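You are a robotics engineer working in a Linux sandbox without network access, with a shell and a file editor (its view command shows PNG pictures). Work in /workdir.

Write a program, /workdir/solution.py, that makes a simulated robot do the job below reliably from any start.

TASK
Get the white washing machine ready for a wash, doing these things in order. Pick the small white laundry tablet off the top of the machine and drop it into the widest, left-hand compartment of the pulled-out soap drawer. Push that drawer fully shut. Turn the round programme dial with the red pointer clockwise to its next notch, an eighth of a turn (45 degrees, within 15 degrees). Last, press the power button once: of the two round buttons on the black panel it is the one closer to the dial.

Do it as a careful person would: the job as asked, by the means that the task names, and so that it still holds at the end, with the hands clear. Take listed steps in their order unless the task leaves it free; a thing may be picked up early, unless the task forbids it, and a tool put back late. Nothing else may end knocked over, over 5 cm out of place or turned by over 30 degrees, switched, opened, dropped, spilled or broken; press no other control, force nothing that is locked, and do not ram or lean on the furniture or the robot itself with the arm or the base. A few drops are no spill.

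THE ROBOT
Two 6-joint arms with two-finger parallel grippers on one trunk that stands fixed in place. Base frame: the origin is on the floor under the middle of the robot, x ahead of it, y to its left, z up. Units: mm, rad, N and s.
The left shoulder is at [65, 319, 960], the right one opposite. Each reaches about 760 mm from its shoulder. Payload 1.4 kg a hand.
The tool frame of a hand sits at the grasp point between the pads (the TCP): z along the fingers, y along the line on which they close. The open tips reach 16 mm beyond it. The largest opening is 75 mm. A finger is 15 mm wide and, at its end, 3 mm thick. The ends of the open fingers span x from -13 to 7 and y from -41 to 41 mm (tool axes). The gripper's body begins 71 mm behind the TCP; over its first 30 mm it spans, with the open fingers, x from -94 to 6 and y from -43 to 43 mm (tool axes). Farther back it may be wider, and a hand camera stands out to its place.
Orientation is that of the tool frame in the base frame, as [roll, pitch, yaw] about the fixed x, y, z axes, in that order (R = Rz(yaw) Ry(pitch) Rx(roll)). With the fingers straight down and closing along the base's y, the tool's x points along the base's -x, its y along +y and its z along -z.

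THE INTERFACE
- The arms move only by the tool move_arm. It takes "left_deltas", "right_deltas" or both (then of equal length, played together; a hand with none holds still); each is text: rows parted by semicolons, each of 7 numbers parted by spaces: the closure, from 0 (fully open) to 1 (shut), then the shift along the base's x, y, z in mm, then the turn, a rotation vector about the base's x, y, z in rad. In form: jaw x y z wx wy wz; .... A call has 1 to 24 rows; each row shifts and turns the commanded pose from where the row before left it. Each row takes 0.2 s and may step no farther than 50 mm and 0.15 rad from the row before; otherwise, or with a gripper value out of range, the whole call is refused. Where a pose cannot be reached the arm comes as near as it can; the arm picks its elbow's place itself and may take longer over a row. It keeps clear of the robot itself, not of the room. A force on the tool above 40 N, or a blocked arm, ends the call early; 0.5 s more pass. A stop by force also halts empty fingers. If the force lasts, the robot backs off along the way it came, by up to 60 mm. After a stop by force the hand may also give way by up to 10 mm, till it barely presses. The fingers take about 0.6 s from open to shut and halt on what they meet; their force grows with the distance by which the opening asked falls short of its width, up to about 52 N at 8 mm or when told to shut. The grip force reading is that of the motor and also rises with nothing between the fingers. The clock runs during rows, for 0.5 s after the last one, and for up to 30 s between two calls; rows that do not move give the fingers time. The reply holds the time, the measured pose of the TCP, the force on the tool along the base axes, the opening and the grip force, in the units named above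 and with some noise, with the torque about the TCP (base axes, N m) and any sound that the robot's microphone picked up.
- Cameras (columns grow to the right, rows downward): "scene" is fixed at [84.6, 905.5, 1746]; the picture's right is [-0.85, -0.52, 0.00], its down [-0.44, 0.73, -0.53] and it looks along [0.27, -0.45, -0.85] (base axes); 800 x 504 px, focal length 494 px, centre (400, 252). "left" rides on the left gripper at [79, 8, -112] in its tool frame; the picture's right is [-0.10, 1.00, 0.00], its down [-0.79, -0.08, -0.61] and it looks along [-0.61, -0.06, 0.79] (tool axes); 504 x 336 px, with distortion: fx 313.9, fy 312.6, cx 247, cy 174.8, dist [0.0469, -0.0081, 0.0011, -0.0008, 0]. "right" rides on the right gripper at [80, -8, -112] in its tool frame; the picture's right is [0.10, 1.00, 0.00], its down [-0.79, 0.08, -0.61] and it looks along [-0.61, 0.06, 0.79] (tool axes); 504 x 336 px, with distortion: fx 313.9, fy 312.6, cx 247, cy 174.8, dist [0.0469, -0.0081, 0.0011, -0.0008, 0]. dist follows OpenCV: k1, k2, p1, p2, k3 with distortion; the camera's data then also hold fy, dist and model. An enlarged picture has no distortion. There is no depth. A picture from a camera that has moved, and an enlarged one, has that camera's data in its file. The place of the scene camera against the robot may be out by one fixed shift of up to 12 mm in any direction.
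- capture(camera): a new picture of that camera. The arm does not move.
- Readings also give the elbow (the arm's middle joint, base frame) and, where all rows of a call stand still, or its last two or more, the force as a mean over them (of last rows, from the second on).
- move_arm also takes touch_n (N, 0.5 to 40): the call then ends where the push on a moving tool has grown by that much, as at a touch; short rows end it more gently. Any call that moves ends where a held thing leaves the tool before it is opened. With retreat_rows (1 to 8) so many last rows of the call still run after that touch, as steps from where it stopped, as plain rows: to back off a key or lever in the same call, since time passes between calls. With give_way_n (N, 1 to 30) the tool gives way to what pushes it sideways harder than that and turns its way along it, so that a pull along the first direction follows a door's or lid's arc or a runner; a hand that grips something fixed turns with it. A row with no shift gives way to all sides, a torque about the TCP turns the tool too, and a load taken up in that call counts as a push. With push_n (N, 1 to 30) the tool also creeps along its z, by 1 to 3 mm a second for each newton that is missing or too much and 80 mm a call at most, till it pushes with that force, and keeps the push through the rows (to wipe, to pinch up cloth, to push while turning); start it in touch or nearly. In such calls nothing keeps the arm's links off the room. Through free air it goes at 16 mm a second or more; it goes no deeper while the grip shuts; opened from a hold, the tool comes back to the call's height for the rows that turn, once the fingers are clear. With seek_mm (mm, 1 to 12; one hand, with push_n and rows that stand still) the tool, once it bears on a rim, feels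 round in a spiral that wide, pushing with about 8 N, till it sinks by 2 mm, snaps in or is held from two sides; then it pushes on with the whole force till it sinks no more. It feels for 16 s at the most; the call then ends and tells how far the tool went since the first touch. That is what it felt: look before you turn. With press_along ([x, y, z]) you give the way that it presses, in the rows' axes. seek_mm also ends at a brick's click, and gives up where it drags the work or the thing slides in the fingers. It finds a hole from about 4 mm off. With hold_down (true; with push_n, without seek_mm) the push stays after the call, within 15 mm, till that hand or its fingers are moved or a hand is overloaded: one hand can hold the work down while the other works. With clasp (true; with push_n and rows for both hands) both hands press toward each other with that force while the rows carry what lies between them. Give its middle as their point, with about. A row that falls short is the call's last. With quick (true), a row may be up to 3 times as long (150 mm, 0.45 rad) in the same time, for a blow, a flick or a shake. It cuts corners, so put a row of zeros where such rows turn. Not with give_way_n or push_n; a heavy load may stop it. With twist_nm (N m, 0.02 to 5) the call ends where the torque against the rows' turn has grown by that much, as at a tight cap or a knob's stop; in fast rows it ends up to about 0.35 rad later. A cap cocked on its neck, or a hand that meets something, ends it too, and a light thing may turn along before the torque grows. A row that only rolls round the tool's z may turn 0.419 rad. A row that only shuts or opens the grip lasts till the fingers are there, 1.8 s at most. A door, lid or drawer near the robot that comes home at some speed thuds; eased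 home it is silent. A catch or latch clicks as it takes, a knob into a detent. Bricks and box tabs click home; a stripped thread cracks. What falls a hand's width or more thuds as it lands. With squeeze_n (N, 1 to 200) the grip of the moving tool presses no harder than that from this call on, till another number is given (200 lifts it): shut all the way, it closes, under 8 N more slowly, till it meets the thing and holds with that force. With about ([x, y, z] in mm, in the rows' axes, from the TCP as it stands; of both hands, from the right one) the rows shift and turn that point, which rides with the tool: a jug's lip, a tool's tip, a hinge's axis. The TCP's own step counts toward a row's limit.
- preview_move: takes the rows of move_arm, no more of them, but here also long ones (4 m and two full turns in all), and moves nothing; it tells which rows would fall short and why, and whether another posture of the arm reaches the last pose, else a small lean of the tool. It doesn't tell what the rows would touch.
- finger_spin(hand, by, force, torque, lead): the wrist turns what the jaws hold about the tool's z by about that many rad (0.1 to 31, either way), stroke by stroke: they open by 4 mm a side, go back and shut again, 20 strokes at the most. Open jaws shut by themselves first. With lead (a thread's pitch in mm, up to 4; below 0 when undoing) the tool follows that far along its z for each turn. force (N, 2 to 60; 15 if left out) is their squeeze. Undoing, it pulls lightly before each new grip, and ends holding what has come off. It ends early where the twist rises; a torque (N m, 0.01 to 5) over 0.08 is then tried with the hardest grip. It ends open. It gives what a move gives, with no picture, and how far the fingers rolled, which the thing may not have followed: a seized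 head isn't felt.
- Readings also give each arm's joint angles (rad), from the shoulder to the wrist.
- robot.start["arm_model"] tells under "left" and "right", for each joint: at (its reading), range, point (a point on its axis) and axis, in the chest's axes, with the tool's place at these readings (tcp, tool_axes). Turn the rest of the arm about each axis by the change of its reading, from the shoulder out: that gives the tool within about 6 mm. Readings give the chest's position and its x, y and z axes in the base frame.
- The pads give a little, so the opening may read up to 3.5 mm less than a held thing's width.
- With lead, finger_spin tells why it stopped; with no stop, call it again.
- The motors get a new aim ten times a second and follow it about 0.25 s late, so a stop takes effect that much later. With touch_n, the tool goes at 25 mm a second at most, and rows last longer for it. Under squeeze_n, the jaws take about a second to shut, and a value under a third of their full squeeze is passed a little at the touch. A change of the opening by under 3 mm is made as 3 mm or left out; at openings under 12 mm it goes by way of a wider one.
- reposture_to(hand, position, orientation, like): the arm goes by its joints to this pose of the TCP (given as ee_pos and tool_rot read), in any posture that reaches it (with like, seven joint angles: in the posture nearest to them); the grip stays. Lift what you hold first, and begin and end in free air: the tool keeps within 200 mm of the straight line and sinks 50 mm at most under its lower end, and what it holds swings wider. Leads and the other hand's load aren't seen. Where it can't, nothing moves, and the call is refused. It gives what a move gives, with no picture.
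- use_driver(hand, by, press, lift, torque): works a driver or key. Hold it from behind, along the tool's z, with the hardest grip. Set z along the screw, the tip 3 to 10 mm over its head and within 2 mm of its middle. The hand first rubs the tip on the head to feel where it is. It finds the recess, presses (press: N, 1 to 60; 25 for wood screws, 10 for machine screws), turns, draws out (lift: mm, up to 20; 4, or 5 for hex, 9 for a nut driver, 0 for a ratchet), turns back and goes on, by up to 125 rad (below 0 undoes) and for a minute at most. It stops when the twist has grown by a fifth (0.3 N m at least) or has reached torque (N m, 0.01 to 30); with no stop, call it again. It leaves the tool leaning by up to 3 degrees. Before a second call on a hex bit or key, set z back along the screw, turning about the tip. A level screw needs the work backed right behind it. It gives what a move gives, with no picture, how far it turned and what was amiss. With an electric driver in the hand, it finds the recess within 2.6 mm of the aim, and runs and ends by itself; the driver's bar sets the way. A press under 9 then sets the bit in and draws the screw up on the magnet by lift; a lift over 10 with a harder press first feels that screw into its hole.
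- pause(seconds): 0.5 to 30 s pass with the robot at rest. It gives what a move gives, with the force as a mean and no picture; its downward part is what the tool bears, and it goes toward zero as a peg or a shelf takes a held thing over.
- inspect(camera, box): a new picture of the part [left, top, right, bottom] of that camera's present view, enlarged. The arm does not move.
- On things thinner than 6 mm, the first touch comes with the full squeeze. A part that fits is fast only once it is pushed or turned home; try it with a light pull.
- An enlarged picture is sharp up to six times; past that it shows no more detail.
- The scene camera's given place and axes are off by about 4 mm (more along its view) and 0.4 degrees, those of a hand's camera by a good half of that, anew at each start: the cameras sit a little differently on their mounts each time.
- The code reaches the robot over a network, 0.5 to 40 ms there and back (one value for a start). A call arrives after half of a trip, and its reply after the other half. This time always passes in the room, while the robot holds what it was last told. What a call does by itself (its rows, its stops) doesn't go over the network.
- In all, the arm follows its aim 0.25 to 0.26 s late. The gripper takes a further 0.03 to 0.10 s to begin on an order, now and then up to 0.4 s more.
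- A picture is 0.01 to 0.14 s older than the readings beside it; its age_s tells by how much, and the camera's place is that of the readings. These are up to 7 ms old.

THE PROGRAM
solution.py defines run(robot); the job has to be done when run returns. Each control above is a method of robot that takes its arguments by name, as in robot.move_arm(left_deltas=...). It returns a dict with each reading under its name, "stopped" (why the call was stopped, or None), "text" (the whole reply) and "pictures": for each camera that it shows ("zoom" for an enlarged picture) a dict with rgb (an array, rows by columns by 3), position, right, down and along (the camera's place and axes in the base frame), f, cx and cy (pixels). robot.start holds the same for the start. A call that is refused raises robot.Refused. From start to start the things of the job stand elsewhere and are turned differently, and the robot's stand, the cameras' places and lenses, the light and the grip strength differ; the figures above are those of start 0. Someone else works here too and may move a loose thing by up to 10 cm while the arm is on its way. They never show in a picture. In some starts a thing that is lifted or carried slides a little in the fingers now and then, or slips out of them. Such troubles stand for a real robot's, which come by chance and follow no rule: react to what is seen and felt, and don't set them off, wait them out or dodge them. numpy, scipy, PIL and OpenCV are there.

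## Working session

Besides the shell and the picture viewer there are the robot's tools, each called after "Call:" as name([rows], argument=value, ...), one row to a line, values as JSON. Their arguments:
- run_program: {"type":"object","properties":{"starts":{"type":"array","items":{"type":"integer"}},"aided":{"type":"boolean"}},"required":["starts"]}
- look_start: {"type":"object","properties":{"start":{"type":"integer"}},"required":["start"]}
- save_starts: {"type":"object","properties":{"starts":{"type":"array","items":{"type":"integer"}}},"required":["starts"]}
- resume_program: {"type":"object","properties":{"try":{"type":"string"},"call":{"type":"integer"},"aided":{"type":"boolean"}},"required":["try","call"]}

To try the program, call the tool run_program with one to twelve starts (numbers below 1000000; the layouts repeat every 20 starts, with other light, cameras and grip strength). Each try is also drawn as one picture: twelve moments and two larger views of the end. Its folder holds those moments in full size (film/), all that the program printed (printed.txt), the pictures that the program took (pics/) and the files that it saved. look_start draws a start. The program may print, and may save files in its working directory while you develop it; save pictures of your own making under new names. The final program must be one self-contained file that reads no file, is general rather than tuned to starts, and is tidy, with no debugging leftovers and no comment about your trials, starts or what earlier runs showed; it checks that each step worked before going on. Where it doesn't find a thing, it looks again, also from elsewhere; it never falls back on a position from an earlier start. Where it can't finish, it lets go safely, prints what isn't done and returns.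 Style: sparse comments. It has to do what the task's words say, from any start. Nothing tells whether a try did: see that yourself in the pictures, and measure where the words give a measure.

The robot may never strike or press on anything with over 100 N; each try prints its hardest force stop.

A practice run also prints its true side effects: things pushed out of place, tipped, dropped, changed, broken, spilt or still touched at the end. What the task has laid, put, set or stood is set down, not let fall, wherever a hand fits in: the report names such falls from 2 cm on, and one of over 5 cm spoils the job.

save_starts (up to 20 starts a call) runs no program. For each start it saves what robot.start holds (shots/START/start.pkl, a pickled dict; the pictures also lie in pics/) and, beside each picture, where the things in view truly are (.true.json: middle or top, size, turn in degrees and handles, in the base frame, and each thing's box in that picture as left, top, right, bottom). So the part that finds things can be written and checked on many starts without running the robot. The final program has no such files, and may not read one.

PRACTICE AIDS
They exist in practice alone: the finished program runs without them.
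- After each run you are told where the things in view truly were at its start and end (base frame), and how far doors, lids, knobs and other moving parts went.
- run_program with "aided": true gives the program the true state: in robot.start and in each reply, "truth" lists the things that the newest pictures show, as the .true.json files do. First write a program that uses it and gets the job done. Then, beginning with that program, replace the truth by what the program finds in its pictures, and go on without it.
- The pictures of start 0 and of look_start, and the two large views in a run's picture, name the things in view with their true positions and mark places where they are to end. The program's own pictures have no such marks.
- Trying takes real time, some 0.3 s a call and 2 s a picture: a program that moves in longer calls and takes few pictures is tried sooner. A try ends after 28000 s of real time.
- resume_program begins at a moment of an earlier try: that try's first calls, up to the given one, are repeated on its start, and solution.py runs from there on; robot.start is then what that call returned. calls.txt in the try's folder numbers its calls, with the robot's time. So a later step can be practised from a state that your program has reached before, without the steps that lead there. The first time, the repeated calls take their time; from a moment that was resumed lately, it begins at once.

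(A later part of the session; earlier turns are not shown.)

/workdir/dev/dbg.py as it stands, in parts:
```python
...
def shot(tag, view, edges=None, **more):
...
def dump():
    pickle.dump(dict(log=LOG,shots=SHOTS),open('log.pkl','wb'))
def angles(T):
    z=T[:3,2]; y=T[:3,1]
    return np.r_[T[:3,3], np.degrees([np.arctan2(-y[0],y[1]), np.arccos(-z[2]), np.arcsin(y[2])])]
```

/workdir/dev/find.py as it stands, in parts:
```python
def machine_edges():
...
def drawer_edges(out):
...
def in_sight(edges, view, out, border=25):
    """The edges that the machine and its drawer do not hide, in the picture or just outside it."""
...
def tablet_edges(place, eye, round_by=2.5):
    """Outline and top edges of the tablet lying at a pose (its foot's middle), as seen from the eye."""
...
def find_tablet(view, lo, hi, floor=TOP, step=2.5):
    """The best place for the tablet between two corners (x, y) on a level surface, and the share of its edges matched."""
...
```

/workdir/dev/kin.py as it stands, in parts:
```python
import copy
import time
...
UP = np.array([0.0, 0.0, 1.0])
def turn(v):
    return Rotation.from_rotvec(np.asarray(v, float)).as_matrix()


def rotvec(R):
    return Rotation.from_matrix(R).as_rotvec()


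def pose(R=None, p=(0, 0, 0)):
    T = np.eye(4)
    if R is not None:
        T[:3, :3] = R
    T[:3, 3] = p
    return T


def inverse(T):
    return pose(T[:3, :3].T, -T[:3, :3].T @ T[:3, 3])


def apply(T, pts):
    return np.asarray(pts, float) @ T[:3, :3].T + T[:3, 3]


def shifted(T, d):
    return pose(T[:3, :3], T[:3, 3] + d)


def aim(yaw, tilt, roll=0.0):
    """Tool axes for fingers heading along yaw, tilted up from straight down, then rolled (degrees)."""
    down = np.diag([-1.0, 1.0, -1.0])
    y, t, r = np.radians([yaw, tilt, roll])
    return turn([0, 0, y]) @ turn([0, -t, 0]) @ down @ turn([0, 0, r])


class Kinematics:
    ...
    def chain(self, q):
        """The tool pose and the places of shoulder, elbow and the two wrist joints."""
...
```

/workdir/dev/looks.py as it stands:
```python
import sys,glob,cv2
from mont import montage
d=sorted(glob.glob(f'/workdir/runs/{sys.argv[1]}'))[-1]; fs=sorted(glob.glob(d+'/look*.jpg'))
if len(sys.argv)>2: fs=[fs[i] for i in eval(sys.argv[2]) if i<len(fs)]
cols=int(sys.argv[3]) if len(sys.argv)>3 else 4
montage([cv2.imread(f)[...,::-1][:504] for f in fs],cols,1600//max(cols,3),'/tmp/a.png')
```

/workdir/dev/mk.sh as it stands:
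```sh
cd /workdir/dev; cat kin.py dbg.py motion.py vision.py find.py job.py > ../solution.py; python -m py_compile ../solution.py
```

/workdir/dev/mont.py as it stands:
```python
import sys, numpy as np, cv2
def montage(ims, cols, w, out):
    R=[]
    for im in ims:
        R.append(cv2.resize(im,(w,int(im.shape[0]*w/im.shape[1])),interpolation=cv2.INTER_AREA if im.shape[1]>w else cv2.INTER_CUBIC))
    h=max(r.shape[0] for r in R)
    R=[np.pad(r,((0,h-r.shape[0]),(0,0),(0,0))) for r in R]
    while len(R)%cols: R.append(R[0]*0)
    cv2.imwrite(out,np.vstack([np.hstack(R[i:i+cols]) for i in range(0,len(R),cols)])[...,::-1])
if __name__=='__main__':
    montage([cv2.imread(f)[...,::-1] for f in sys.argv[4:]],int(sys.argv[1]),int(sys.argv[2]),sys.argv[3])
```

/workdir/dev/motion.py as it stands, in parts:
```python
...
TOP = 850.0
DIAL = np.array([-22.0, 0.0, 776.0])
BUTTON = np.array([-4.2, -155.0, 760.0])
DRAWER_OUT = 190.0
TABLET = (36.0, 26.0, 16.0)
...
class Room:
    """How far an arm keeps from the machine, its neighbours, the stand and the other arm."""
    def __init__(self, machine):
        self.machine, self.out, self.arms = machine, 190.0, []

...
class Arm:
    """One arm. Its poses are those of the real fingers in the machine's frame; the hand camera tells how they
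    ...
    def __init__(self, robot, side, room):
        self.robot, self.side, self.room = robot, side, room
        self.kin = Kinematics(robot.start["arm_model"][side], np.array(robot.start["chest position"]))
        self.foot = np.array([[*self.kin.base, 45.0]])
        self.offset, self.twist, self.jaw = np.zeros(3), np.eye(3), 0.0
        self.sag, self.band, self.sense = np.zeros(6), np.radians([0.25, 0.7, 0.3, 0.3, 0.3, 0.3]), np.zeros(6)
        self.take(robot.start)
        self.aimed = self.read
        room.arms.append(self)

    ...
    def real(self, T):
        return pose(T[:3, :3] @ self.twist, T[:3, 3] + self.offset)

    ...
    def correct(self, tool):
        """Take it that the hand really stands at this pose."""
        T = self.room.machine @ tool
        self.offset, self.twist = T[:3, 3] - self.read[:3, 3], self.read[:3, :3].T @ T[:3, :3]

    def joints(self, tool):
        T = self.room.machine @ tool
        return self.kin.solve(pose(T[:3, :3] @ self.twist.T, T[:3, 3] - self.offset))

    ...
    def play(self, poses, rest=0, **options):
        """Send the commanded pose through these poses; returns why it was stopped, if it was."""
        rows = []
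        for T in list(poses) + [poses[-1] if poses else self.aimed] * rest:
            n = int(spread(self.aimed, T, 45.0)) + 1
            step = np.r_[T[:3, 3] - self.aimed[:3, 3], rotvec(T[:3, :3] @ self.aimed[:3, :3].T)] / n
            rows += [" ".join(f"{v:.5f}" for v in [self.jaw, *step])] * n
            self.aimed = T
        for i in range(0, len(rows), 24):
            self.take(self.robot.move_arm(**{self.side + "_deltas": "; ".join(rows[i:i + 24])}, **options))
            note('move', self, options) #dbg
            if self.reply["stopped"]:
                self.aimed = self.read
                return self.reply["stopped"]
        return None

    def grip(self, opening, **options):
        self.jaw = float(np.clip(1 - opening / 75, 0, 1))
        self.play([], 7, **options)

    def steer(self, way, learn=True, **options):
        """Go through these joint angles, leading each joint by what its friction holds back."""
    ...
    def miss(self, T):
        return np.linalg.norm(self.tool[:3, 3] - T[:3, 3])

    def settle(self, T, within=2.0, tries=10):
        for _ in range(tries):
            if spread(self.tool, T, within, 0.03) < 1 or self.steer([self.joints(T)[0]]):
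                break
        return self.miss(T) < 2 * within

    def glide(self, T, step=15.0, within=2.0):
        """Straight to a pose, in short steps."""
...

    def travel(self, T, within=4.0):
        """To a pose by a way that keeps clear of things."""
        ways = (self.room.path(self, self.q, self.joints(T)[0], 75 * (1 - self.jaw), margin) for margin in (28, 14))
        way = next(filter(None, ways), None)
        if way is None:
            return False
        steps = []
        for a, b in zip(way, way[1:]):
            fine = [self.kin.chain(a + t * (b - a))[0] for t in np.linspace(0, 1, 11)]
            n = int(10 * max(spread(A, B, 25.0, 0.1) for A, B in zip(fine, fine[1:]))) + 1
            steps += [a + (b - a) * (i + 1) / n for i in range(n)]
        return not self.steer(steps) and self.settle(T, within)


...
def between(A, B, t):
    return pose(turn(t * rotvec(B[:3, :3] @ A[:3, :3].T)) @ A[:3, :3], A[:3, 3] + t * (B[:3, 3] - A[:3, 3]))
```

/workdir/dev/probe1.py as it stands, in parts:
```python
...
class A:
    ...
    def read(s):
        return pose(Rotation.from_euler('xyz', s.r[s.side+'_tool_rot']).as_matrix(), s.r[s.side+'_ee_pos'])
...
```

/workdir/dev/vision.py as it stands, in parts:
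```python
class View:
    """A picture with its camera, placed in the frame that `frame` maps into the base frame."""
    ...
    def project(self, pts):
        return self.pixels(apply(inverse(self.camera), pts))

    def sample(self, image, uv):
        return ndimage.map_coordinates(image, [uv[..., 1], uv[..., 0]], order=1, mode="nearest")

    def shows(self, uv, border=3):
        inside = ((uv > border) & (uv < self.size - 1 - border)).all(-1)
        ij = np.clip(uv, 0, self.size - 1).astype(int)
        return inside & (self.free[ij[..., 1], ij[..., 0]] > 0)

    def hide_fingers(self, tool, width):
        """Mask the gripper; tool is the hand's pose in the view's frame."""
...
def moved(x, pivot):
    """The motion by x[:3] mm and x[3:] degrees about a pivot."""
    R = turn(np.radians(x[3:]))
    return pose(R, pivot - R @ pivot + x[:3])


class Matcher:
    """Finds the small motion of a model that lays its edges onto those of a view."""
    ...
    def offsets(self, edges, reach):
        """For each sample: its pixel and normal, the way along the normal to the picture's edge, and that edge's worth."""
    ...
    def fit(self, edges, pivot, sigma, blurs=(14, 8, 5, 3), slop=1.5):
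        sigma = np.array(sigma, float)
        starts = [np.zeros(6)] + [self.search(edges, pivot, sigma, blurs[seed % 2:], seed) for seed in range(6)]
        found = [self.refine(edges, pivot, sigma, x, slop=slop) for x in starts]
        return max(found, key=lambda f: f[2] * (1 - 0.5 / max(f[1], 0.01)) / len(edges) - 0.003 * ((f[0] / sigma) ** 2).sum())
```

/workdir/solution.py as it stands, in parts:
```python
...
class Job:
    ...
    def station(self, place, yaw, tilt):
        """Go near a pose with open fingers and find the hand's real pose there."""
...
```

View /tmp/a.png

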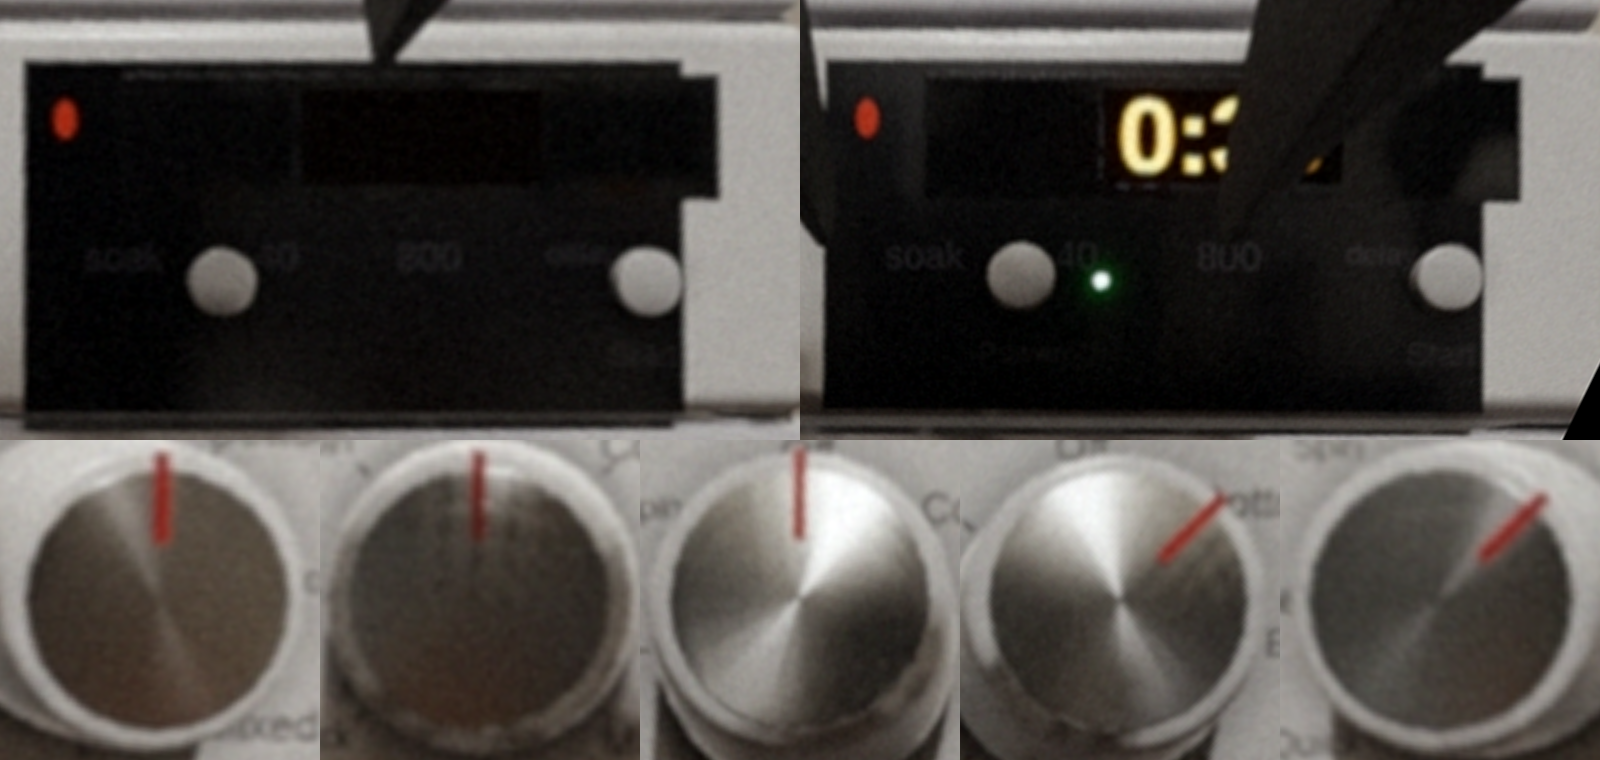

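```bash
cd /workdir/dev; cat >> find.py <<'E'


def fit_tablet(view, tablet, sigma=(7, 7, 2.5, 0.5, 0.5, 3)):
    """The tablet's pose near a guess and the share of its edges matched; the share is None if it is out of sight."""
    matcher, eye = Matcher(view, 0.008), view.camera[:3, 3]
    edges = tablet_edges(tablet, eye)
    if view.shows(view.project(edges[:, :3])).mean() < 0.6:
        return tablet, None
    x, share, count = matcher.fit(edges, tablet[:3, 3], sigma, (6, 3), 1.3)
    tablet = pose(turn([0, 0, np.radians(x[5])]) @ tablet[:3, :3], tablet[:3, 3] + x[:3])
    return tablet, min(share, count / (0.8 * len(edges)))


def search_tablet(view, lo, hi, floor=TOP, least=0.62):
    tablet = find_tablet(view, lo, hi, floor)[0]
    if tablet is not None:
        tablet, share = fit_tablet(view, tablet, (4, 4, 1.5, 0.5, 0.5, 6))
        print('  search', share and round(share, 2), angles(tablet)[:4]) #dbg
        shot('search', view, tablet_edges(tablet, view.camera[:3, 3]), tablet=tablet) #dbg
        if share and share > least:
            return tablet
    return None


def drawer_gap(view, most):
    """How far the drawer stands out, from the edges of its front."""
    matcher, counts = Matcher(view), {}
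    for out in np.arange(-2, most, 1.0):
        edges = in_sight(drawer_edges(0) - (out, 0, 0, 0, 0, 0, 0), view, out, 0)
        uv, _, way, worth = matcher.offsets(edges, 3)
        counts[out] = (worth * np.exp(-0.5 * (way / 1.5) ** 2)).sum() - 0.25 * view.shows(uv).sum()
    return max(counts, key=counts.get)


def pointer_angle(view):
    """Degrees clockwise from the top to the dial's red pointer; None if it does not show."""
    a, r = np.meshgrid(np.radians(np.arange(360)), np.arange(11, 22.5))
    uv = view.project(DIAL + np.dstack([0 * a - 1, -r * np.sin(a), r * np.cos(a)]))
    logs = np.log(view.rgb.astype(np.float32) + 20)
    red = (view.sample(logs[..., 0] - logs[..., 1:].mean(2), uv) * view.shows(uv)).mean(0)
    red = ndimage.gaussian_filter1d(red - np.maximum(np.roll(red, 18), np.roll(red, -18)), 2, mode="wrap")
    print('  pointer', red.argmax(), round(red.max(), 2), round(np.sort(red)[-40], 2)) #dbg
    return int(red.argmax()) if red.max() > 0.1 else None


def power_on(view):
    """Whether the green lamp beside the power button glows; None if it is out of sight."""
    y, z = np.meshgrid(*[np.arange(-7, 7.1, 0.5)] * 2)
    uv = view.project(LAMP + np.dstack([0 * y, y, z]))
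    if view.shows(uv).mean() < 0.9:
        return None
    red, green, blue = (view.sample(cv2.GaussianBlur(view.rgb[..., i].astype(np.float32), (0, 0), 0.7), uv) for i in range(3))
    tint = green - (red + blue) / 2
    print('  lamp', round(green.max() - np.median(green)), round(np.percentile(tint, 92) - np.percentile(tint, 15))) #dbg
    return bool(green.max() - np.median(green) > 70 and np.percentile(tint, 92) - np.percentile(tint, 15) > 9)
E
python - <<'E'
s=open('motion.py').read()
s=s.replace("DRAWER_OUT = 190.0","LAMP = np.array([-2.0, -175.5, 760.0])\nDRAWER_OUT = 190.0")
s=s.replace("machine, 190.0, []","machine, DRAWER_OUT, []")
s=s.replace("self.aimed = self.read\n        room.arms","self.aimed, self.clicked = self.read, False\n        room.arms")
s=s.replace("""            if self.reply["stopped"]:""","""            self.clicked |= "click" in str(self.reply.get("heard"))
            if self.reply["stopped"]:""")
s=s.replace('''    def travel(self''','''    def press(self, T, depth, step=2.0, limit=33.0):
        """Aim ever deeper into the machine from a pose, until a click or the force limit; returns whether it clicked."""
        self.clicked = False
        for x in np.arange(step, depth, step):
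            stopped = self.steer([self.joints(shifted(T, (x, 0, 0)))[0]], learn=False)
            if stopped or self.clicked or np.linalg.norm(self.force) > limit:
                break
        print('  press', x, self.clicked, stopped, self.tool[:3, 3] - T[:3, 3], self.force) #dbg
        return self.clicked

    def back_off(self, by):
        T = shifted(self.tool, by)
        self.steer([self.joints(between(self.tool, T, t))[0] for t in (0.4, 0.7, 1)], learn=False)
        self.settle(T, 5)

    def travel(self''')
open('motion.py','w').write(s)
E
cat > job.py <<'E'


WIDE, NEAR = (10, 10, 8, 3.5, 3.5, 3.5), (4, 4, 3, 1.2, 1.2, 1.2)
LANE = 224.0  # y of the wide compartment's middle
TABLET_AREA = (0, 30), (300, 295)


class Trouble(Exception):
    pass


def need(ok, what):
    if not ok:
        raise Trouble(what)


def at(R, place, point=(0, 0, 0)):
    """The pose with axes R that puts a point of the tool at a place."""
    return pose(R, np.asarray(place, float) - R @ point)


def degrees_between(A, B):
    return np.degrees(np.linalg.norm(rotvec(A[:3, :3] @ B[:3, :3].T)))


# Each of these yields choices: a cost and the poses that the hand would go through.

def stations(place, yaw, tilt):
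    for y in range(-70, 71, 10):
        for t in range(0, 96, 5):
            R = aim(y, t)
            for d in ((x, 0, z) for x in (0, -30, 30) for z in (0, 30)):
                yield abs(y - yaw) + abs(t - tilt) + 0.5 * np.linalg.norm(d), [pose(R, np.add(place, d))]


def grasps(tablet, like=None):
    heading = np.degrees(np.arctan2(tablet[1, 0], tablet[0, 0]))
    for yaw in range(-100, 101, 4):
        skew = abs((yaw - heading + 90) % 180 - 90)
        for tilt in range(10, 70, 3):
            R = aim(yaw, tilt)
            T = at(R, tablet[:3, 3], (-3, 0, 8))
            T[2, 3] = tablet[2, 3] + 2.5 - (R @ (5, 0, 16))[2]
            cost = 0.7 * min(skew, 100 - skew) + 0.4 * abs(tilt - 30) + 0.15 * abs(yaw)
            cost += 0 if like is None else 0.7 * degrees_between(like, T)
            yield cost, [shifted(T, 32 * UP - 20 * R[:, 2] * (1, 1, 0)), T]


def drops():
    for yaw in range(-40, 41, 5):
        for tilt in range(0, 61, 5):
            R = aim(yaw, tilt)
            for x in (-55, -75, -95):
                for z in range(772, 835, 8):
                    cost = 0.7 * abs(yaw) + 0.4 * abs(tilt - 25) + 0.7 * (z - 772) + 0.15 * abs(x + 55)
                    yield cost, [pose(R, (x, LANE, 880)), pose(R, (x, LANE, z))]


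def pushes(depths, like=None):
    for yaw in range(-70, 71, 5):
        for tilt in range(0, 86, 5):
            R = aim(yaw, tilt)
            if like is None or np.trace(R.T @ like[:3, :3]) > 2.95:
                yield 0.5 * abs(yaw) + 0.5 * abs(tilt - 75), [at(R, (x, 185, 795), (-4, 0, 16)) for x in depths]


def holds(by):
    for tilt in range(55, 101, 5):
        for yaw in range(-20, 21, 10):
            for first in range(-90, 91, 15):
                Rs = [turn([np.radians(first + d), 0, 0]) @ aim(yaw, tilt) for d in (0, by)]
                poses = [at(R, DIAL + (11, 0, 0), (-1, 0, 11)) for R in Rs]
                yield abs(tilt - 85) + 2 * abs(yaw) + 0.2 * abs(first + by / 3), [shifted(poses[0], (-40, 0, 0))] + poses


def presses():
    for tilt in range(50, 101, 5):
        for yaw in range(-40, 41, 5):
            T = at(aim(yaw, tilt), BUTTON, (-1 - 5 * np.clip((90 - tilt) / 12, -1, 1), 0, 16))
            yield abs(tilt - 80) + abs(yaw), [shifted(T, (-30, 0, 0)), T]


class Job:
    def __init__(self, robot):
        self.robot, self.room, self.arm = robot, None, None

    def find_machine(self):
        machine, share = find_machine(self.robot.start["pictures"]["scene"])
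        for _ in range(3):
            if share < 0.6:
                machine, share = find_machine(self.robot.capture(camera="scene")["pictures"]["scene"])
        print('machine', round(share, 2), angles(machine)[:4]) #dbg
        need(share > 0.55, "the washing machine is not in sight")
        self.room = Room(machine)
        for side in ("left", "right"):
            Arm(self.robot, side, self.room)

    def best(self, arm, choices, opening, margin, tips):
        """The cheapest choice whose poses the arm reaches, with costs added for cramped ones."""
        rated = []
        for cost, poses in choices:
            qs = []
            for T in poses[::-1]:
                q, left = arm.joints(T)
                slack = arm.kin.slack(q)
                if left < 4 or slack < 0.05:
                    break
                qs.append(q)
                cost += (max(20 - left, 0) + 100 * max(0.2 - slack, 0)) / len(poses)
            else:
                rated.append((cost, poses, qs))
        best = np.inf, None
        for cost, poses, qs in sorted(rated, key=lambda r: r[0]):
            if cost > best[0]:
                break
            gap = min(self.room.gap(arm, q, opening, tips) for q in qs)
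            if gap > margin / 4:
                best = min(best, (cost + 40 * max(1 - gap / margin, 0), poses), key=lambda b: b[0])
        return best

    def plan(self, choices, opening, margin, tips=False):
        cost, poses = self.best(self.arm, choices, opening, margin, tips)
        need(poses, "it is out of reach")
        print(' plan', round(cost), angles(poses[-1])) if opening else 0 #dbg
        return poses

    def use(self, choices, opening, margin):
        """Take the arm that does this best, and park the other."""
        choices, arms = list(choices), self.room.arms
        costs = [self.best(arm, choices, opening, margin, False)[0] + 20 * (arm is not self.arm) for arm in arms]
        need(min(costs) < np.inf, "it is out of reach")
        arm = arms[int(np.argmin(costs))]
        print(' use', arm.side, np.round(costs)) #dbg
        if arm is not self.arm:
            self.park()
        self.arm = arm

    def park(self):
        arm = self.arm
        if arm is not None:
            folded = [np.array([yaw, -0.1, 1.6, 1.4, 0, 0]) for yaw in np.arange(-1.2, 1.3, 0.2)]
            q = max(folded, key=lambda q: min(self.room.gap(arm, q, 75), 70) + 10 * q[0] * np.sign(arm.kin.base[1]))
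            self.go(inverse(self.room.machine) @ arm.real(arm.kin.chain(q)[0]), 10)

    def go(self, T, within=4.0):
        need(self.arm.travel(T, within), "the way is blocked")

    def hand_view(self):
        arm = self.arm
        width, height = self.robot.start["pictures"][arm.side]["rgb"].shape[1::-1]
        picture = self.robot.inspect(camera=arm.side, box=[0, 0, width, height])["pictures"]["zoom"]
        view = View(picture, arm.read @ inverse(arm.tool))
        view.hide_fingers(arm.tool, arm.width)
        return view

    def look(self, sigma=NEAR, drawer=True):
        """Correct the hand's pose by the machine's edges; returns the view and whether they were found."""
        arm, view, out = self.arm, self.hand_view(), self.room.out
        matcher, tool, eye = Matcher(view), arm.tool, view.camera
        model = np.vstack([machine_edges(), drawer_edges(out)]) if drawer else machine_edges()
        for sigma in [sigma] + [NEAR] * (sigma is not NEAR):
            edges = in_sight(model, view, out, 4 * sigma[0])
            if len(edges) < 20:
                share = count = 0
                break
            x, share, count = matcher.fit(edges, tool[:3, 3], sigma)
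            back = inverse(moved(x, tool[:3, 3]))
            tool, view.camera = back @ tool, back @ view.camera
        found = share > 0.6 and count > 35
        print('  look', len(SHOTS), round(share, 2), round(count), 'by', tool[:3, 3] - arm.tool[:3, 3], np.degrees(rotvec(tool[:3, :3] @ arm.tool[:3, :3].T)), 'at', angles(tool), '' if found else 'NOT FOUND') #dbg
        shot('look', view, edges, tool=tool, before=arm.tool, out=out) #dbg
        if found:
            arm.correct(tool)
        else:
            view.camera = eye
        return view, found

    def views(self, place, yaw, tilt, drawer=True):
        """Views of the machine from near a pose, one after another, each with the hand's pose corrected."""
        for aside in ((0, 0, 0), (-15, -45, 10), (-15, 35, 20), (-35, -100, 25)):
            self.arm.jaw = 0.0
            poses = self.best(self.arm, stations(np.add(place, aside), yaw, tilt), 75, 35, True)[1]
            if poses and self.arm.travel(poses[0]):
                view, found = self.look(WIDE, drawer)
                if found:
                    yield view

    def observe(self, what, measure, *station, **options):
        """The first answer that a measure gives in the views from a station."""
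        for view in self.views(*station, **options):
            value = measure(view)
            if value is not None:
                return value
        raise Trouble(what + " cannot be seen")

    def spot_tablet(self):
        """The tablet on the top, from the fixed camera."""
        lo, hi = (-60, 30, TOP), (300, 310, TOP)
        whole = View(self.robot.start["pictures"]["scene"], self.room.machine)
        uv = whole.project(np.array(np.meshgrid(*zip(lo, hi))).reshape(3, -1).T)
        box = np.clip([uv.min(0) - 12, uv.max(0) + 12], 0, whole.size).astype(int).ravel().tolist()
        view = View(self.robot.inspect(camera="scene", box=box)["pictures"]["zoom"], self.room.machine)
        edges = in_sight(np.vstack([machine_edges(), drawer_edges(self.room.out)]), view, self.room.out)
        pivot = np.add(lo, hi) / 2
        x, share, _ = Matcher(view).fit(edges, pivot, (4, 4, 6, 0.2, 0.2, 0.5), slop=2.0)
        if share > 0.5:
            view.camera = inverse(moved(x, pivot)) @ view.camera
        return search_tablet(view, *TABLET_AREA, least=0.55)

    def track_tablet(self, view, guess):
        """The tablet near where it was, else anywhere on the top that the view shows."""
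        if guess is not None:
            tablet, share = fit_tablet(view, guess)
            print('  track', share and round(share, 2), angles(tablet)[:4]) #dbg
            shot('track', view, tablet_edges(tablet, view.camera[:3, 3]), tablet=tablet) #dbg
            if share and share > 0.62:
                return tablet
        return search_tablet(view, *TABLET_AREA)

    def survey(self, guess):
        for view in self.views((-80, LANE, 905), 0, 30):
            tablet = self.track_tablet(view, guess)
            if tablet is not None:
                return tablet
        return None

    def tablet_inside(self):
        views = self.views((-160, LANE, 890), 0, 10)
        return any(search_tablet(view, (-160, 192), (-15, 257), 741, 0.55) is not None for view in views)

    def holds_tablet(self):
        return self.arm.jaw == 1 and 19 < self.arm.width < 48

    def pick(self, tablet):
        """Close in on the tablet, looking on the way, and lift it; returns whether it is held."""
        arm, opening = self.arm, 68
        above, grasp = self.plan(grasps(tablet), opening, 12)
        for _ in range(7):
            lower = np.linalg.norm((arm.tool - grasp)[:2, 3]) < 32 and degrees_between(arm.tool, grasp) < 10
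            if lower:
                arm.jaw = 1 - opening / 75
                arm.glide(grasp, 10)
            else:
                if arm.tool[2, 3] < above[2, 3] - 10:
                    arm.back_off(32 * UP)
                self.go(above)
            tablet = self.track_tablet(self.look()[0], tablet)
            if tablet is None:
                break
            above, grasp = self.plan(grasps(tablet, grasp), opening, 12)
            off = grasp[:3, 3] - arm.tool[:3, 3]
            if lower and np.linalg.norm(off) < 12:
                arm.settle(shifted(arm.tool, off), 2.5)
                arm.grip(0, squeeze_n=18)
                print(' width', arm.width) #dbg
                shot('held', self.hand_view()) #dbg
                if self.holds_tablet():
                    arm.glide(shifted(arm.tool, 17 * UP), 9, 3)
                    return self.holds_tablet()
                break
        return False

    def deliver(self):
        """Carry the tablet low over the top and down into the wide compartment; returns whether it was let go there."""
        arm, here = self.arm, self.arm.tool
        over, low = self.plan(drops(), arm.width + 8, 8, True)
        place = min(here[0, 3], 25), LANE, here[2, 3]
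        gate = self.plan([(abs(t - 1), [pose(between(here, over, t / 10)[:3, :3], place)]) for t in range(-3, 9)], arm.width, 8)[0]
        for T in gate, over:
            arm.glide(T, 15, 4)
            if not self.holds_tablet():
                return False
        self.look()
        arm.glide(over, 15, 3)
        arm.glide(low, 15, 3)
        held = self.holds_tablet()
        need(not held or arm.miss(low) < 20, "the tablet does not go into the compartment")
        print(' release', arm.width, angles(arm.tool)) #dbg
        arm.grip(arm.width + 10)
        arm.glide(over, 20, 6)
        return held

    def let_go(self):
        """Open the fingers, with a held tablet set down first, and draw them clear."""
        arm = self.arm
        x, _, z = arm.tool[:3, 3]
        if x > 5 and z > TOP and self.holds_tablet():
            arm.glide(shifted(arm.tool, (TOP + 17 - z) * UP), 8, 3)
        in_drawer = self.room.out > -x and z < TOP
        arm.grip(min(arm.width + 12, 75))
        if z < TOP + 45:
            arm.back_off((TOP + 50 - z) * UP if z > TOP or in_drawer else (-40, 0, 0))

    def load_tablet(self):
        tablet = self.spot_tablet()
        for _ in range(6):
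            self.use(stations((-80, LANE, 905), 0, 30) if tablet is None else grasps(tablet), 68, 12)
            tablet = self.survey(tablet)
            if tablet is None:
                if self.tablet_inside():
                    return
                self.park()
                tablet = self.spot_tablet()
            elif self.pick(tablet) and self.deliver():
                if self.tablet_inside():
                    return
                print('NOT SEEN INSIDE') #dbg
                self.arm.grip(0)
                need(self.arm.width < 8, "the tablet sticks to the fingers")
                tablet = self.survey(None)
                if tablet is None:
                    return
            else:
                print('RETRY tablet', self.arm.width, angles(self.arm.tool)) #dbg
                self.let_go()
                tablet = None
        raise Trouble("the tablet could not be found or held")

    def push_drawer(self):
        """Push the drawer's front with shut fingers, easing it home; returns whether its catch clicked."""
        arm, room = self.arm, self.room
        arm.jaw = 1.0
        T = self.plan(pushes((-room.out - 28, -room.out - 2)), 0, 15)[0]
        self.go(T)
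        print(' push from', angles(T)) #dbg
        friction, arm.clicked, stopped = (arm.sag, arm.band), False, None
        for x in np.linspace(-room.out - 28, -12, int(room.out / 15) + 3)[1:]:
            room.out = min(room.out, -x - 2)
            T = self.plan(pushes([x], T), 0, 15)[0]
            stopped = arm.steer([arm.joints(T)[0]])
            if stopped:
                break
        print(' push to', angles(T), arm.tool[:3, 3] - T[:3, 3], arm.force, stopped) #dbg
        clicked = arm.clicked or not stopped and arm.press(T, 70, 2.5, 36)
        room.out = max(-apply(arm.tool, (-4, 0, 16))[0] - 2, 0)
        arm.sag, arm.band = friction
        arm.back_off((-35, 0, 0))
        return clicked

    def shut_drawer(self):
        room = self.room
        for attempt in range(4):
            clicked = self.push_drawer()
            most = room.out + 25
            gap = self.observe("the drawer", lambda view: drawer_gap(view, most), (-110 - room.out, 90, 835), 0, 60, drawer=False)
            print(' drawer', clicked, room.out, gap) #dbg
            room.out = max(gap, 0)
            if gap < (6 if clicked else 2.5 if attempt else -9):
                room.out = 0
                return
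        raise Trouble("it does not shut")

    def twist_dial(self, by):
        arm = self.arm
        before, hold, _ = self.plan(holds(by), 75, 10)
        self.go(before)
        self.look()
        arm.glide(hold, 10)
        self.look()
        arm.settle(hold)
        arm.grip(0, squeeze_n=30)
        print(' dial width', arm.width, angles(arm.tool)) #dbg
        if 42 < arm.width < 60:
            start, ahead = arm.tool, 0.0
            for _ in range(20):
                left = by - np.degrees(rotvec(arm.tool[:3, :3] @ start[:3, :3].T))[0]
                if left * np.sign(by) < 1 or abs(ahead) > abs(by) + 20:
                    break
                ahead += np.clip(left, -8, 8)
                if arm.steer([arm.joints(moved(np.array([0, 0, 0, ahead, 0, 0]), DIAL) @ start)[0]], learn=False):
                    break
            print(' turned', left, ahead, arm.force, arm.reply[arm.side + '_wrist_torque']) #dbg
        arm.grip(75)
        arm.back_off((-40, 0, 0))

    def turn_dial(self):
        self.use(holds(45), 75, 10)
        goal = None
        for attempt in range(5):
            angle = self.observe("the dial's pointer", pointer_angle, (-120, -20, 810), 0, 65)
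            goal = 45 * round(angle / 45) + 45 if goal is None else goal
            by = (goal - angle + 180) % 360 - 180
            if abs(by) < 10:
                return
            need(attempt < 4, "it does not go to the next notch")
            self.twist_dial(by if attempt else 45)

    def poke_button(self):
        """One press with shut fingers; returns whether it clicked."""
        arm = self.arm
        before, touch = self.plan(presses(), 75, 10)
        self.go(before)
        self.look()
        arm.glide(shifted(touch, (-16, 0, 0)), 10)
        self.look()
        arm.grip(0, squeeze_n=18)
        near = shifted(touch, (-6, 0, 0))
        arm.clicked = False
        if arm.glide(near, 6, 1.5) and not arm.clicked:
            arm.press(near, 50, 2.0, 36)
        shot('pressed', self.hand_view()) #dbg
        arm.back_off((-30, 0, 0))
        return arm.clicked

    def press_power(self):
        self.use(presses(), 75, 10)
        first, clicked = None, False
        for attempt in range(5):
            on = self.observe("the power lamp", power_on, (-130, -125, 810), 0, 65)
            first = on if first is None else first
            if on != first:
                return
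            need(not clicked, "the button clicked, but the lamp did not change")
            need(attempt < 4, "the button does not go in")
            clicked = self.poke_button()


def run(robot):
    job = Job(robot)
    steps = [("find the machine", job.find_machine), ("put the tablet into the drawer", job.load_tablet),
             ("shut the drawer", job.shut_drawer), ("turn the dial", job.turn_dial),
             ("press the power button", job.press_power), ("draw the hand back", job.park)]
    for i, (_, step) in enumerate(steps):
        try:
            print('==', _) #dbg
            step()
        except (Trouble, robot.Refused) as trouble:
            print(f"Not done ({trouble}):", ", ".join(name for name, _ in steps[i:]))
            if job.arm is not None:
                with contextlib.suppress(Trouble, robot.Refused):
                    job.let_go()
                    job.park()
            return
        finally: #dbg
            dump() #dbg
    print("Done: tablet in the drawer, drawer shut, dial turned one notch, power button pressed.")
E
sed -i 's/^import copy$/import contextlib\nimport copy/' kin.py
cat >> dbg.py <<'E'
_print=print
def print(*a):
    with open('trace.txt','a') as f: _print(*a,file=f)
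    s=' '.join(map(str,a))
    if any(k in s for k in ('NOT','RETRY','Not done','Done')): _print(s[:150])
E
sh mk.sh
```

```text
(no output)
```

Call:
run_program(starts=[0,2,4,6], aided=true)

```text
start 0: the program ran to its end; ended at 156 s after 156 calls; force stops 2, the hardest at 40 N; side effects: none; picture: runs/012_start0/film.png
truly, at the start (base frame, mm): laundry tablet middle [296.0, 851.0, 858.0], turned 60.0 degrees; washing machine soap drawer inside top [214.0, 687.0, 741.0], turned -45.0 degrees; washing machine soap drawer middle [229.0, 640.0, 770.0], slid to 190.0 (shut 0.0, open 200.0); washing machine program dial middle [426.0, 582.0, 776.0], turned to 0.0 degrees (shut 0.0, open 315.0); washing machine power button middle [541.0, 478.0, 760.0], slid to -0.0 (shut 0.0, open 2.0)
truly, at the end (base frame, mm): laundry tablet middle [372.0, 848.0, 749.0], turned 46.0 degrees; washing machine soap drawer middle [363.0, 774.0, 770.0], slid to 0.0 (shut 0.0, open 200.0); washing machine program dial middle [426.0, 582.0, 776.0], turned to 0.0 degrees (shut 0.0, open 315.0); washing machine power button middle [541.0, 478.0, 760.0], slid to -0.0 (shut 0.0, open 2.0)
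truly, parts that move: washing machine soap drawer slides from 0 (shut) to 200 (open) mm: 190 at the start, -0 to 190 on the way, 0 at the end; washing machine program dial turns from 0 (shut) to 315 (open) degrees: 0 at the start, 0 to 0 on the way, 0 at the end; washing machine power button slides from 0 (shut) to 2 (open) mm: -0 at the start, -0 to -0 on the way, -0 at the end; washer water lever turns from 0 (shut) to 90 (open) degrees: 0 at the start, 0 to 0 on the way, 0 at the end; washing machine door turns from 0 (shut) to 130 (open) degrees: 0 at the start, 0 to 0 on the way, 0 at the end; washing machine start button slides from 0 (shut) to 2 (open) mm: -0 at the start, -0 to -0 on the way, -0 at the end
  look 9 0.53 19 by [-0.   3.   0.6] [ 0.4  0.2 -0.1] at [ 68.1 280.4 902.3  16.   34.1   0.7] NOT FOUND
  look 11 0.57 19 by [-0.   2.3  0.7] [ 0.2  0.2 -0.2] at [ 83.1 277.2 870.9  15.6  33.7   0. ] NOT FOUND
Not done (it does not shut): shut the drawer, turn the dial, press the power button, draw the hand back

start 2: the program ran to its end; ended at 42 s after 27 calls; force stops 0; side effects: none; picture: runs/012_start2/film.png
truly, at the start (base frame, mm): laundry tablet middle [683.0, -308.0, 858.0], turned -42.0 degrees; washing machine soap drawer inside top [652.0, -178.0, 741.0], turned -135.0 degrees; washing machine soap drawer middle [604.0, -193.0, 770.0], slid to 190.0 (shut 0.0, open 200.0); washing machine program dial middle [546.0, -391.0, 776.0], turned to 0.0 degrees (shut 0.0, open 315.0); washing machine power button middle [443.0, -506.0, 760.0], slid to -0.0 (shut 0.0, open 2.0); fridge freezer door middle [322.0, 418.0, 1238.0], turned to 0.0 degrees (shut 0.0, open 112.0); washing machine start button middle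 [368.0, -580.0, 760.0], slid to -0.0 (shut 0.0, open 2.0)
truly, at the end (base frame, mm): laundry tablet middle [679.0, -311.0, 858.0], turned -46.0 degrees; washing machine soap drawer inside top [652.0, -178.0, 741.0], turned -135.0 degrees; washing machine soap drawer middle [604.0, -193.0, 770.0], slid to 190.0 (shut 0.0, open 200.0); washing machine program dial middle [546.0, -391.0, 776.0], turned to 0.0 degrees (shut 0.0, open 315.0); washing machine power button middle [443.0, -506.0, 760.0], slid to -0.0 (shut 0.0, open 2.0); fridge freezer door middle [322.0, 418.0, 1238.0], turned to 0.0 degrees (shut 0.0, open 112.0); kettle switch middle [121.0, -830.0, 837.0], turned to -0.0 degrees (shut 0.0, open 14.0); washing machine start button middle [368.0, -580.0, 760.0], slid to -0.0 (shut 0.0, open 2.0); electric kettle middle [175.0, -868.0, 931.0], turned 145.0 degrees
truly, parts that move: washing machine soap drawer slides from 0 (shut) to 200 (open) mm: 190 at the start, 190 to 190 on the way, 190 at the end; washing machine program dial turns from 0 (shut) to 315 (open) degrees: 0 at the start, 0 to 0 on the way, 0 at the end; washing machine power button slides from 0 (shut) to 2 (open) mm: -0 at the start, -0 to -0 on the way, -0 at the end; fridge freezer door turns from 0 (shut) to 112 (open) degrees: 0 at the start, 0 to 0 on the way, 0 at the end; washing machine start button slides from 0 (shut) to 2 (open) mm: -0 at the start, -0 to -0 on the way, -0 at the end; kettle switch turns from 0 (shut) to 14 (open) degrees: -0 at the start, -0 to -0 on the way, -0 at the end
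Not done (it is out of reach): put the tablet into the drawer, shut the drawer, turn the dial, press the power button, draw the hand back

start 4: the program ran to its end; ended at 21 s after 6 calls; force stops 0; side effects: none; picture: runs/012_start4/film.png
truly, at the start (base frame, mm): laundry tablet middle [748.0, -355.0, 858.0], turned 136.0 degrees; washing machine soap drawer inside top [616.0, -143.0, 741.0], turned -135.0 degrees; washing machine soap drawer middle [569.0, -158.0, 770.0], slid to 190.0 (shut 0.0, open 200.0); washing machine program dial middle [511.0, -355.0, 776.0], turned to 0.0 degrees (shut 0.0, open 315.0); washing machine power button middle [407.0, -471.0, 760.0], slid to -0.0 (shut 0.0, open 2.0); fridge freezer door middle [286.0, 454.0, 1238.0], turned to 0.0 degrees (shut 0.0, open 112.0); washing machine start button middle [333.0, -545.0, 760.0], slid to -0.0 (shut 0.0, open 2.0); round wooden board middle [569.0, -554.0, 858.0], turned -105.0 degrees
truly, at the end (base frame, mm): laundry tablet middle [748.0, -355.0, 858.0], turned 136.0 degrees; washing machine soap drawer inside top [616.0, -143.0, 741.0], turned -135.0 degrees; washing machine soap drawer middle [569.0, -158.0, 770.0], slid to 190.0 (shut 0.0, open 200.0); washing machine program dial middle [511.0, -355.0, 776.0], turned to 0.0 degrees (shut 0.0, open 315.0); washing machine power button middle [407.0, -471.0, 760.0], slid to -0.0 (shut 0.0, open 2.0); washing machine start button middle [333.0, -545.0, 760.0], slid to -0.0 (shut 0.0, open 2.0); fridge freezer door middle [286.0, 454.0, 1238.0], turned to 0.0 degrees (shut 0.0, open 112.0); kettle switch middle [85.0, -794.0, 837.0], turned to -0.0 degrees (shut 0.0, open 14.0); electric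 kettle middle [139.0, -832.0, 931.0], turned 145.0 degrees; round wooden board middle [569.0, -554.0, 858.0], turned -105.0 degrees
truly, parts that move: washing machine soap drawer slides from 0 (shut) to 200 (open) mm: 190 at the start, 190 to 190 on the way, 190 at the end; washing machine program dial turns from 0 (shut) to 315 (open) degrees: 0 at the start, 0 to 0 on the way, 0 at the end; washing machine power button slides from 0 (shut) to 2 (open) mm: -0 at the start, -0 to -0 on the way, -0 at the end; fridge freezer door turns from 0 (shut) to 112 (open) degrees: 0 at the start, 0 to 0 on the way, 0 at the end; washing machine start button slides from 0 (shut) to 2 (open) mm: -0 at the start, -0 to -0 on the way, -0 at the end; kettle switch turns from 0 (shut) to 14 (open) degrees: -0 at the start, -0 to -0 on the way, -0 at the end
Not done (it is out of reach): put the tablet into the drawer, shut the drawer, turn the dial, press the power button, draw the hand back

start 6: the program ran to its end; ended at 139 s after 137 calls; force stops 3, the hardest at 40 N; side effects: none; picture: runs/012_start6/film.png
truly, at the start (base frame, mm): laundry tablet middle [748.0, 442.0, 858.0], turned -13.0 degrees; washing machine soap drawer inside top [537.0, 435.0, 741.0], turned -90.0 degrees; washing machine soap drawer middle [514.0, 391.0, 770.0], slid to 190.0 (shut 0.0, open 200.0); washing machine program dial middle [613.0, 210.0, 776.0], turned to 0.0 degrees (shut 0.0, open 315.0); electric kettle middle [687.0, -390.0, 931.0], turned -170.0 degrees; washing machine start button middle [621.0, -50.0, 760.0], slid to -0.0 (shut 0.0, open 2.0); cooking oil bottle middle [679.0, -606.0, 974.0], turned 178.0 degrees
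truly, at the end (base frame, mm): washing machine soap drawer inside top [727.0, 435.0, 741.0], turned -90.0 degrees; washing machine soap drawer middle [704.0, 391.0, 770.0], slid to 0.0 (shut 0.0, open 200.0); washing machine program dial middle [613.0, 210.0, 776.0], turned to 0.0 degrees (shut 0.0, open 315.0); electric kettle middle [687.0, -390.0, 931.0], turned -170.0 degrees; washing machine start button middle [621.0, -50.0, 760.0], slid to -0.0 (shut 0.0, open 2.0); cooking oil bottle middle [679.0, -606.0, 974.0], turned 178.0 degrees
truly, parts that move: washing machine soap drawer slides from 0 (shut) to 200 (open) mm: 190 at the start, -0 to 190 on the way, 0 at the end; washing machine program dial turns from 0 (shut) to 315 (open) degrees: 0 at the start, 0 to 0 on the way, 0 at the end; washing machine start button slides from 0 (shut) to 2 (open) mm: -0 at the start, -0 to -0 on the way, -0 at the end; washer water lever turns from 0 (shut) to 90 (open) degrees: 0 at the start, 0 to 0 on the way, 0 at the end; washing machine door turns from 0 (shut) to 130 (open) degrees: 0 at the start, 0 to 0 on the way, 0 at the end
  look 5 0.77 33 by [ 0.  -0.6 -1.5] [-1.  0. -0.] at [114.  227.8 865.   -3.9  58.1  -1.1] NOT FOUND
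Not done (it does not shut): shut the drawer, turn the dial, press the power button, draw the hand back
```

```bash
cd /workdir/runs; cut -c1-150 012_start0/trace.txt | grep -v '^ plan'; echo; tail -n 8 012_start2/trace.txt | cut -c1-150; echo; cut -c1-150 012_start4/trace.txt; echo; sed -n '/== shut/,$p' 012_start6/trace.txt | cut -c1-150; cd ../dev; python looks.py '012_start0' 'range(3,23)' 5
```

```text
== find the machine
machine 0.88 [427.4 595.7   0.   44.9]
== put the tablet into the drawer
  search 0.9 [ 85.6 281.5 849.9  15. ]
 use left [25. inf]
  look 1 0.65 95 by [-6.8  0.6 -8.8] [-3.  -0.2 -0.6] at [-87.3 223.8 894.2  -0.8  29.9  -3.2] 
  track None [ 85.6 281.5 849.9  15. ]
  search None [ 95.5 281.2 850.   11.2]
  look 4 0.81 140 by [ 7.4 -0.5 -0.6] [0.5 2.2 1.1] at [-85.5 179.2 915.6   1.2  28.4   0.5] 
  track None [ 85.6 281.5 849.9  15. ]
  search 0.42 [297.6 159.2 850.1  89.6]
  look 7 0.86 113 by [ 1.9 -3.6 -0.3] [-0.3 -0.4  0.1] at [-94.2 255.  922.7   0.3  29.9  -0.2] 
  track 0.91 [ 85.9 282.1 849.4  14.6]
  look 9 0.53 19 by [-0.   3.   0.6] [ 0.4  0.2 -0.1] at [ 68.1 280.4 902.3  16.   34.1   0.7] NOT FOUND
  track 0.83 [ 90.7 277.3 851.2  14.4]
  look 11 0.57 19 by [-0.   2.3  0.7] [ 0.2  0.2 -0.2] at [ 83.1 277.2 870.9  15.6  33.7   0. ] NOT FOUND
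  track 0.88 [ 90.5 277.6 852.   14.8]
 width 24.1
  look 14 0.78 77 by [-1.3  0.2 -1.5] [-0.1 -0.3 -0.1] at [-57.1 224.2 879.2  -0.1  30.5  -0.2] 
 release 24.1 [-55.  224.3 787.1  -0.   30.1   0. ]
  look 15 0.8 148 by [-0.4 -0.4  2.2] [-0.1 -0.1 -0.7] at [-161.1  223.7  893.1   -0.7   10.3   -0.3] 
  search 0.84 [-54.  227.  741.    2.2]
== shut the drawer
 push from [-233.5  190.6  795.3  -20.    75.     0. ]
 push to [-28.4 186.4 795.3  -5.   75.    0. ] [-1.5 -0.4 -2.1] [-3.  -2.4  3.4] None
   call 64 says ['heard: click'] None
  press 17.5 True None [11.1 -1.2 -1.3] [-13.6  -1.3   6.4]
  look 17 0.81 98 by [3.1 4.4 1.4] [0.1 2.8 2.1] at [-105.5   96.4  838.1    2.    57.6    0.6] 
 drawer True 0 13.0
 push from [-57.4 185.  796.7  -0.   70.    0. ]
 push to [-28.4 185.  796.7  -0.   70.    0. ] [-0.3  0.3 -1.6] [-2.3  0.3  1. ] None
  press 35.0 False None [14.7 -0.7 -0.2] [-32.5  -4.5  15. ]
  look 18 0.88 108 by [5.4 1.  1.6] [ 0.   0.8 -1.1] at [-104.2   92.   836.3   -1.1   59.4    0.2] 
 drawer False 0 8.0
 push from [-52.2 185.  798.1  -0.   65.    0. ]
 push to [-28.4 185.  796.7  -0.   70.    0. ] [ 0.1 -1.3  0.2] [-1.8 -1.3  2.9] None
   call 104 says ['stopped in row 1 (left hand): the force on the tool passed its limit at 40 N (the readings are from after the stop); the commanded 
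  press 40.0 False stopped in row 1 (left hand): the force on the tool passed its limit at 40 N (the readings are from after the stop); the commanded 
  look 19 0.88 109 by [-0.1 -0.   1.2] [0.2 0.5 0. ] at [-108.5   89.7  835.8    0.3   59.2    0.3] 
 drawer False 0 7.0
 push from [-51.2 185.  798.1  -0.   65.    0. ]
 push to [-28.3 186.4 796.7  -5.   70.    0. ] [-1.  -0.4  0.6] [-2.1 -2.8  1.1] None
   call 126 says ['stopped in row 1 (left hand): the force on the tool passed its limit at 40 N (the readings are from after the stop); the commanded 
  press 42.5 False stopped in row 1 (left hand): the force on the tool passed its limit at 40 N (the readings are from after the stop); the commanded 
  look 20 0.88 107 by [-0.1  0.2 -0.2] [ 0.1 -0.1 -0. ] at [-109.7   90.4  835.7    0.5   60.2    0.1] 
 drawer False 0 6.0
Not done (it does not shut): shut the drawer, turn the dial, press the power button, draw the hand back

  track 0.93 [ 30.9 154.6 849.2   1.3]
 plan 12 [ 22.5 154.6 864.4  -0.   58.    0. ]
  look 5 0.87 79 by [ 1.8  1.5 -1.2] [ 0.4 -2.7 -0. ] at [ 24.4 157.7 862.8   0.   60.9   0.7] 
  track 0.89 [ 34.3 154.1 848.5   1.3]
 plan 15 [ 25.8 154.1 863.1  -0.   61.    0. ]
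 width 24.0
 plan 48 [-95. 224. 804.   5.  60.   0.]
Not done (it is out of reach): put the tablet into the drawer, shut the drawer, turn the dial, press the power button, draw the hand back

== find the machine
machine 0.78 [ 511.4 -357.2    0.   -45.1]
== put the tablet into the drawer
  search 0.81 [154.  168.6 850.    0.3]
 use right [inf 67.]
  look 1 0.86 93 by [-7.8 -2.1 -5.8] [-1.8  0.7 -0.2] at [-88.7 222.6 897.9  10.   43.8  -1.6] 
  track None [154.  168.6 850.    0.3]
  search 0.67 [234.   32.2 850.3  67.5]
Not done (it is out of reach): put the tablet into the drawer, shut the drawer, turn the dial, press the power button, draw the hand back

== shut the drawer
 push from [-234.2  185.   798.1   -0.    65.     0. ]
 push to [-28.5 185.  795.3  -0.   75.    0. ] [-1.1 -0.2 -1.3] [-8.4 -1.   4.4] None
   call 62 says ['heard: click'] None
  press 12.5 True None [ 9.  -0.  -0.4] [-11.8  -2.1   3.1]
  look 11 0.89 103 by [ 8.   2.7 -2.6] [ 0.  -0.1  0.1] at [-103.9   92.8  831.3   -0.1   59.9    0. ] 
 drawer True 1.0322582546209382 10.0
 push from [-54.5 185.  795.3  -0.   75.    0. ]
 push to [-28.5 185.  795.3  -0.   75.    0. ] [ 0.2 -0.2  0.4] [-3.6 -0.1  0.9] None
   call 82 says ['stopped in row 1 (left hand): the force on the tool passed its limit at 40 N (the readings are from after the stop); the commanded p
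  press 35.0 False stopped in row 1 (left hand): the force on the tool passed its limit at 40 N (the readings are from after the stop); the commanded 
  look 12 0.89 111 by [ 0.4  0.7 -0.1] [ 0.1 -0.3 -0.1] at [-109.6   90.6  834.5    0.2   60.2    0.2] 
 drawer False 0 7.0
 push from [-51.5 185.  795.3  -0.   75.    0. ]
 push to [-28.5 185.  795.3  -0.   75.    0. ] [0.2 0.2 0.2] [-4.1 -0.2  4.5] None
   call 102 says ['stopped in row 1 (left hand): the force on the tool passed its limit at 40 N (the readings are from after the stop); the commanded 
  press 35.0 False stopped in row 1 (left hand): the force on the tool passed its limit at 40 N (the readings are from after the stop); the commanded 
  look 13 0.87 109 by [ 0.1 -0.2 -0.7] [-0.1  0.  -0.1] at [-108.1   91.   834.     0.    60.3   -0.1] 
 drawer False 0 7.0
 push from [-51.5 185.  795.3  -0.   75.    0. ]
 push to [-28.5 185.  795.3  -0.   75.    0. ] [-0.1 -0.7 -1. ] [-1.   0.3  1.4] None
   call 121 says ['stopped in row 1 (left hand): the force on the tool passed its limit at 40 N (the readings are from after the stop); the commanded 
  press 35.0 False stopped in row 1 (left hand): the force on the tool passed its limit at 40 N (the readings are from after the stop); the commanded 
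  look 14 0.89 121 by [0.4 0.6 0.6] [-0.3 -0.2 -0.1] at [-111.5   90.2  833.4   -0.3   59.8   -0.4] 
 drawer False 0 8.0
Not done (it does not shut): shut the drawer, turn the dial, press the power button, draw the hand back
```

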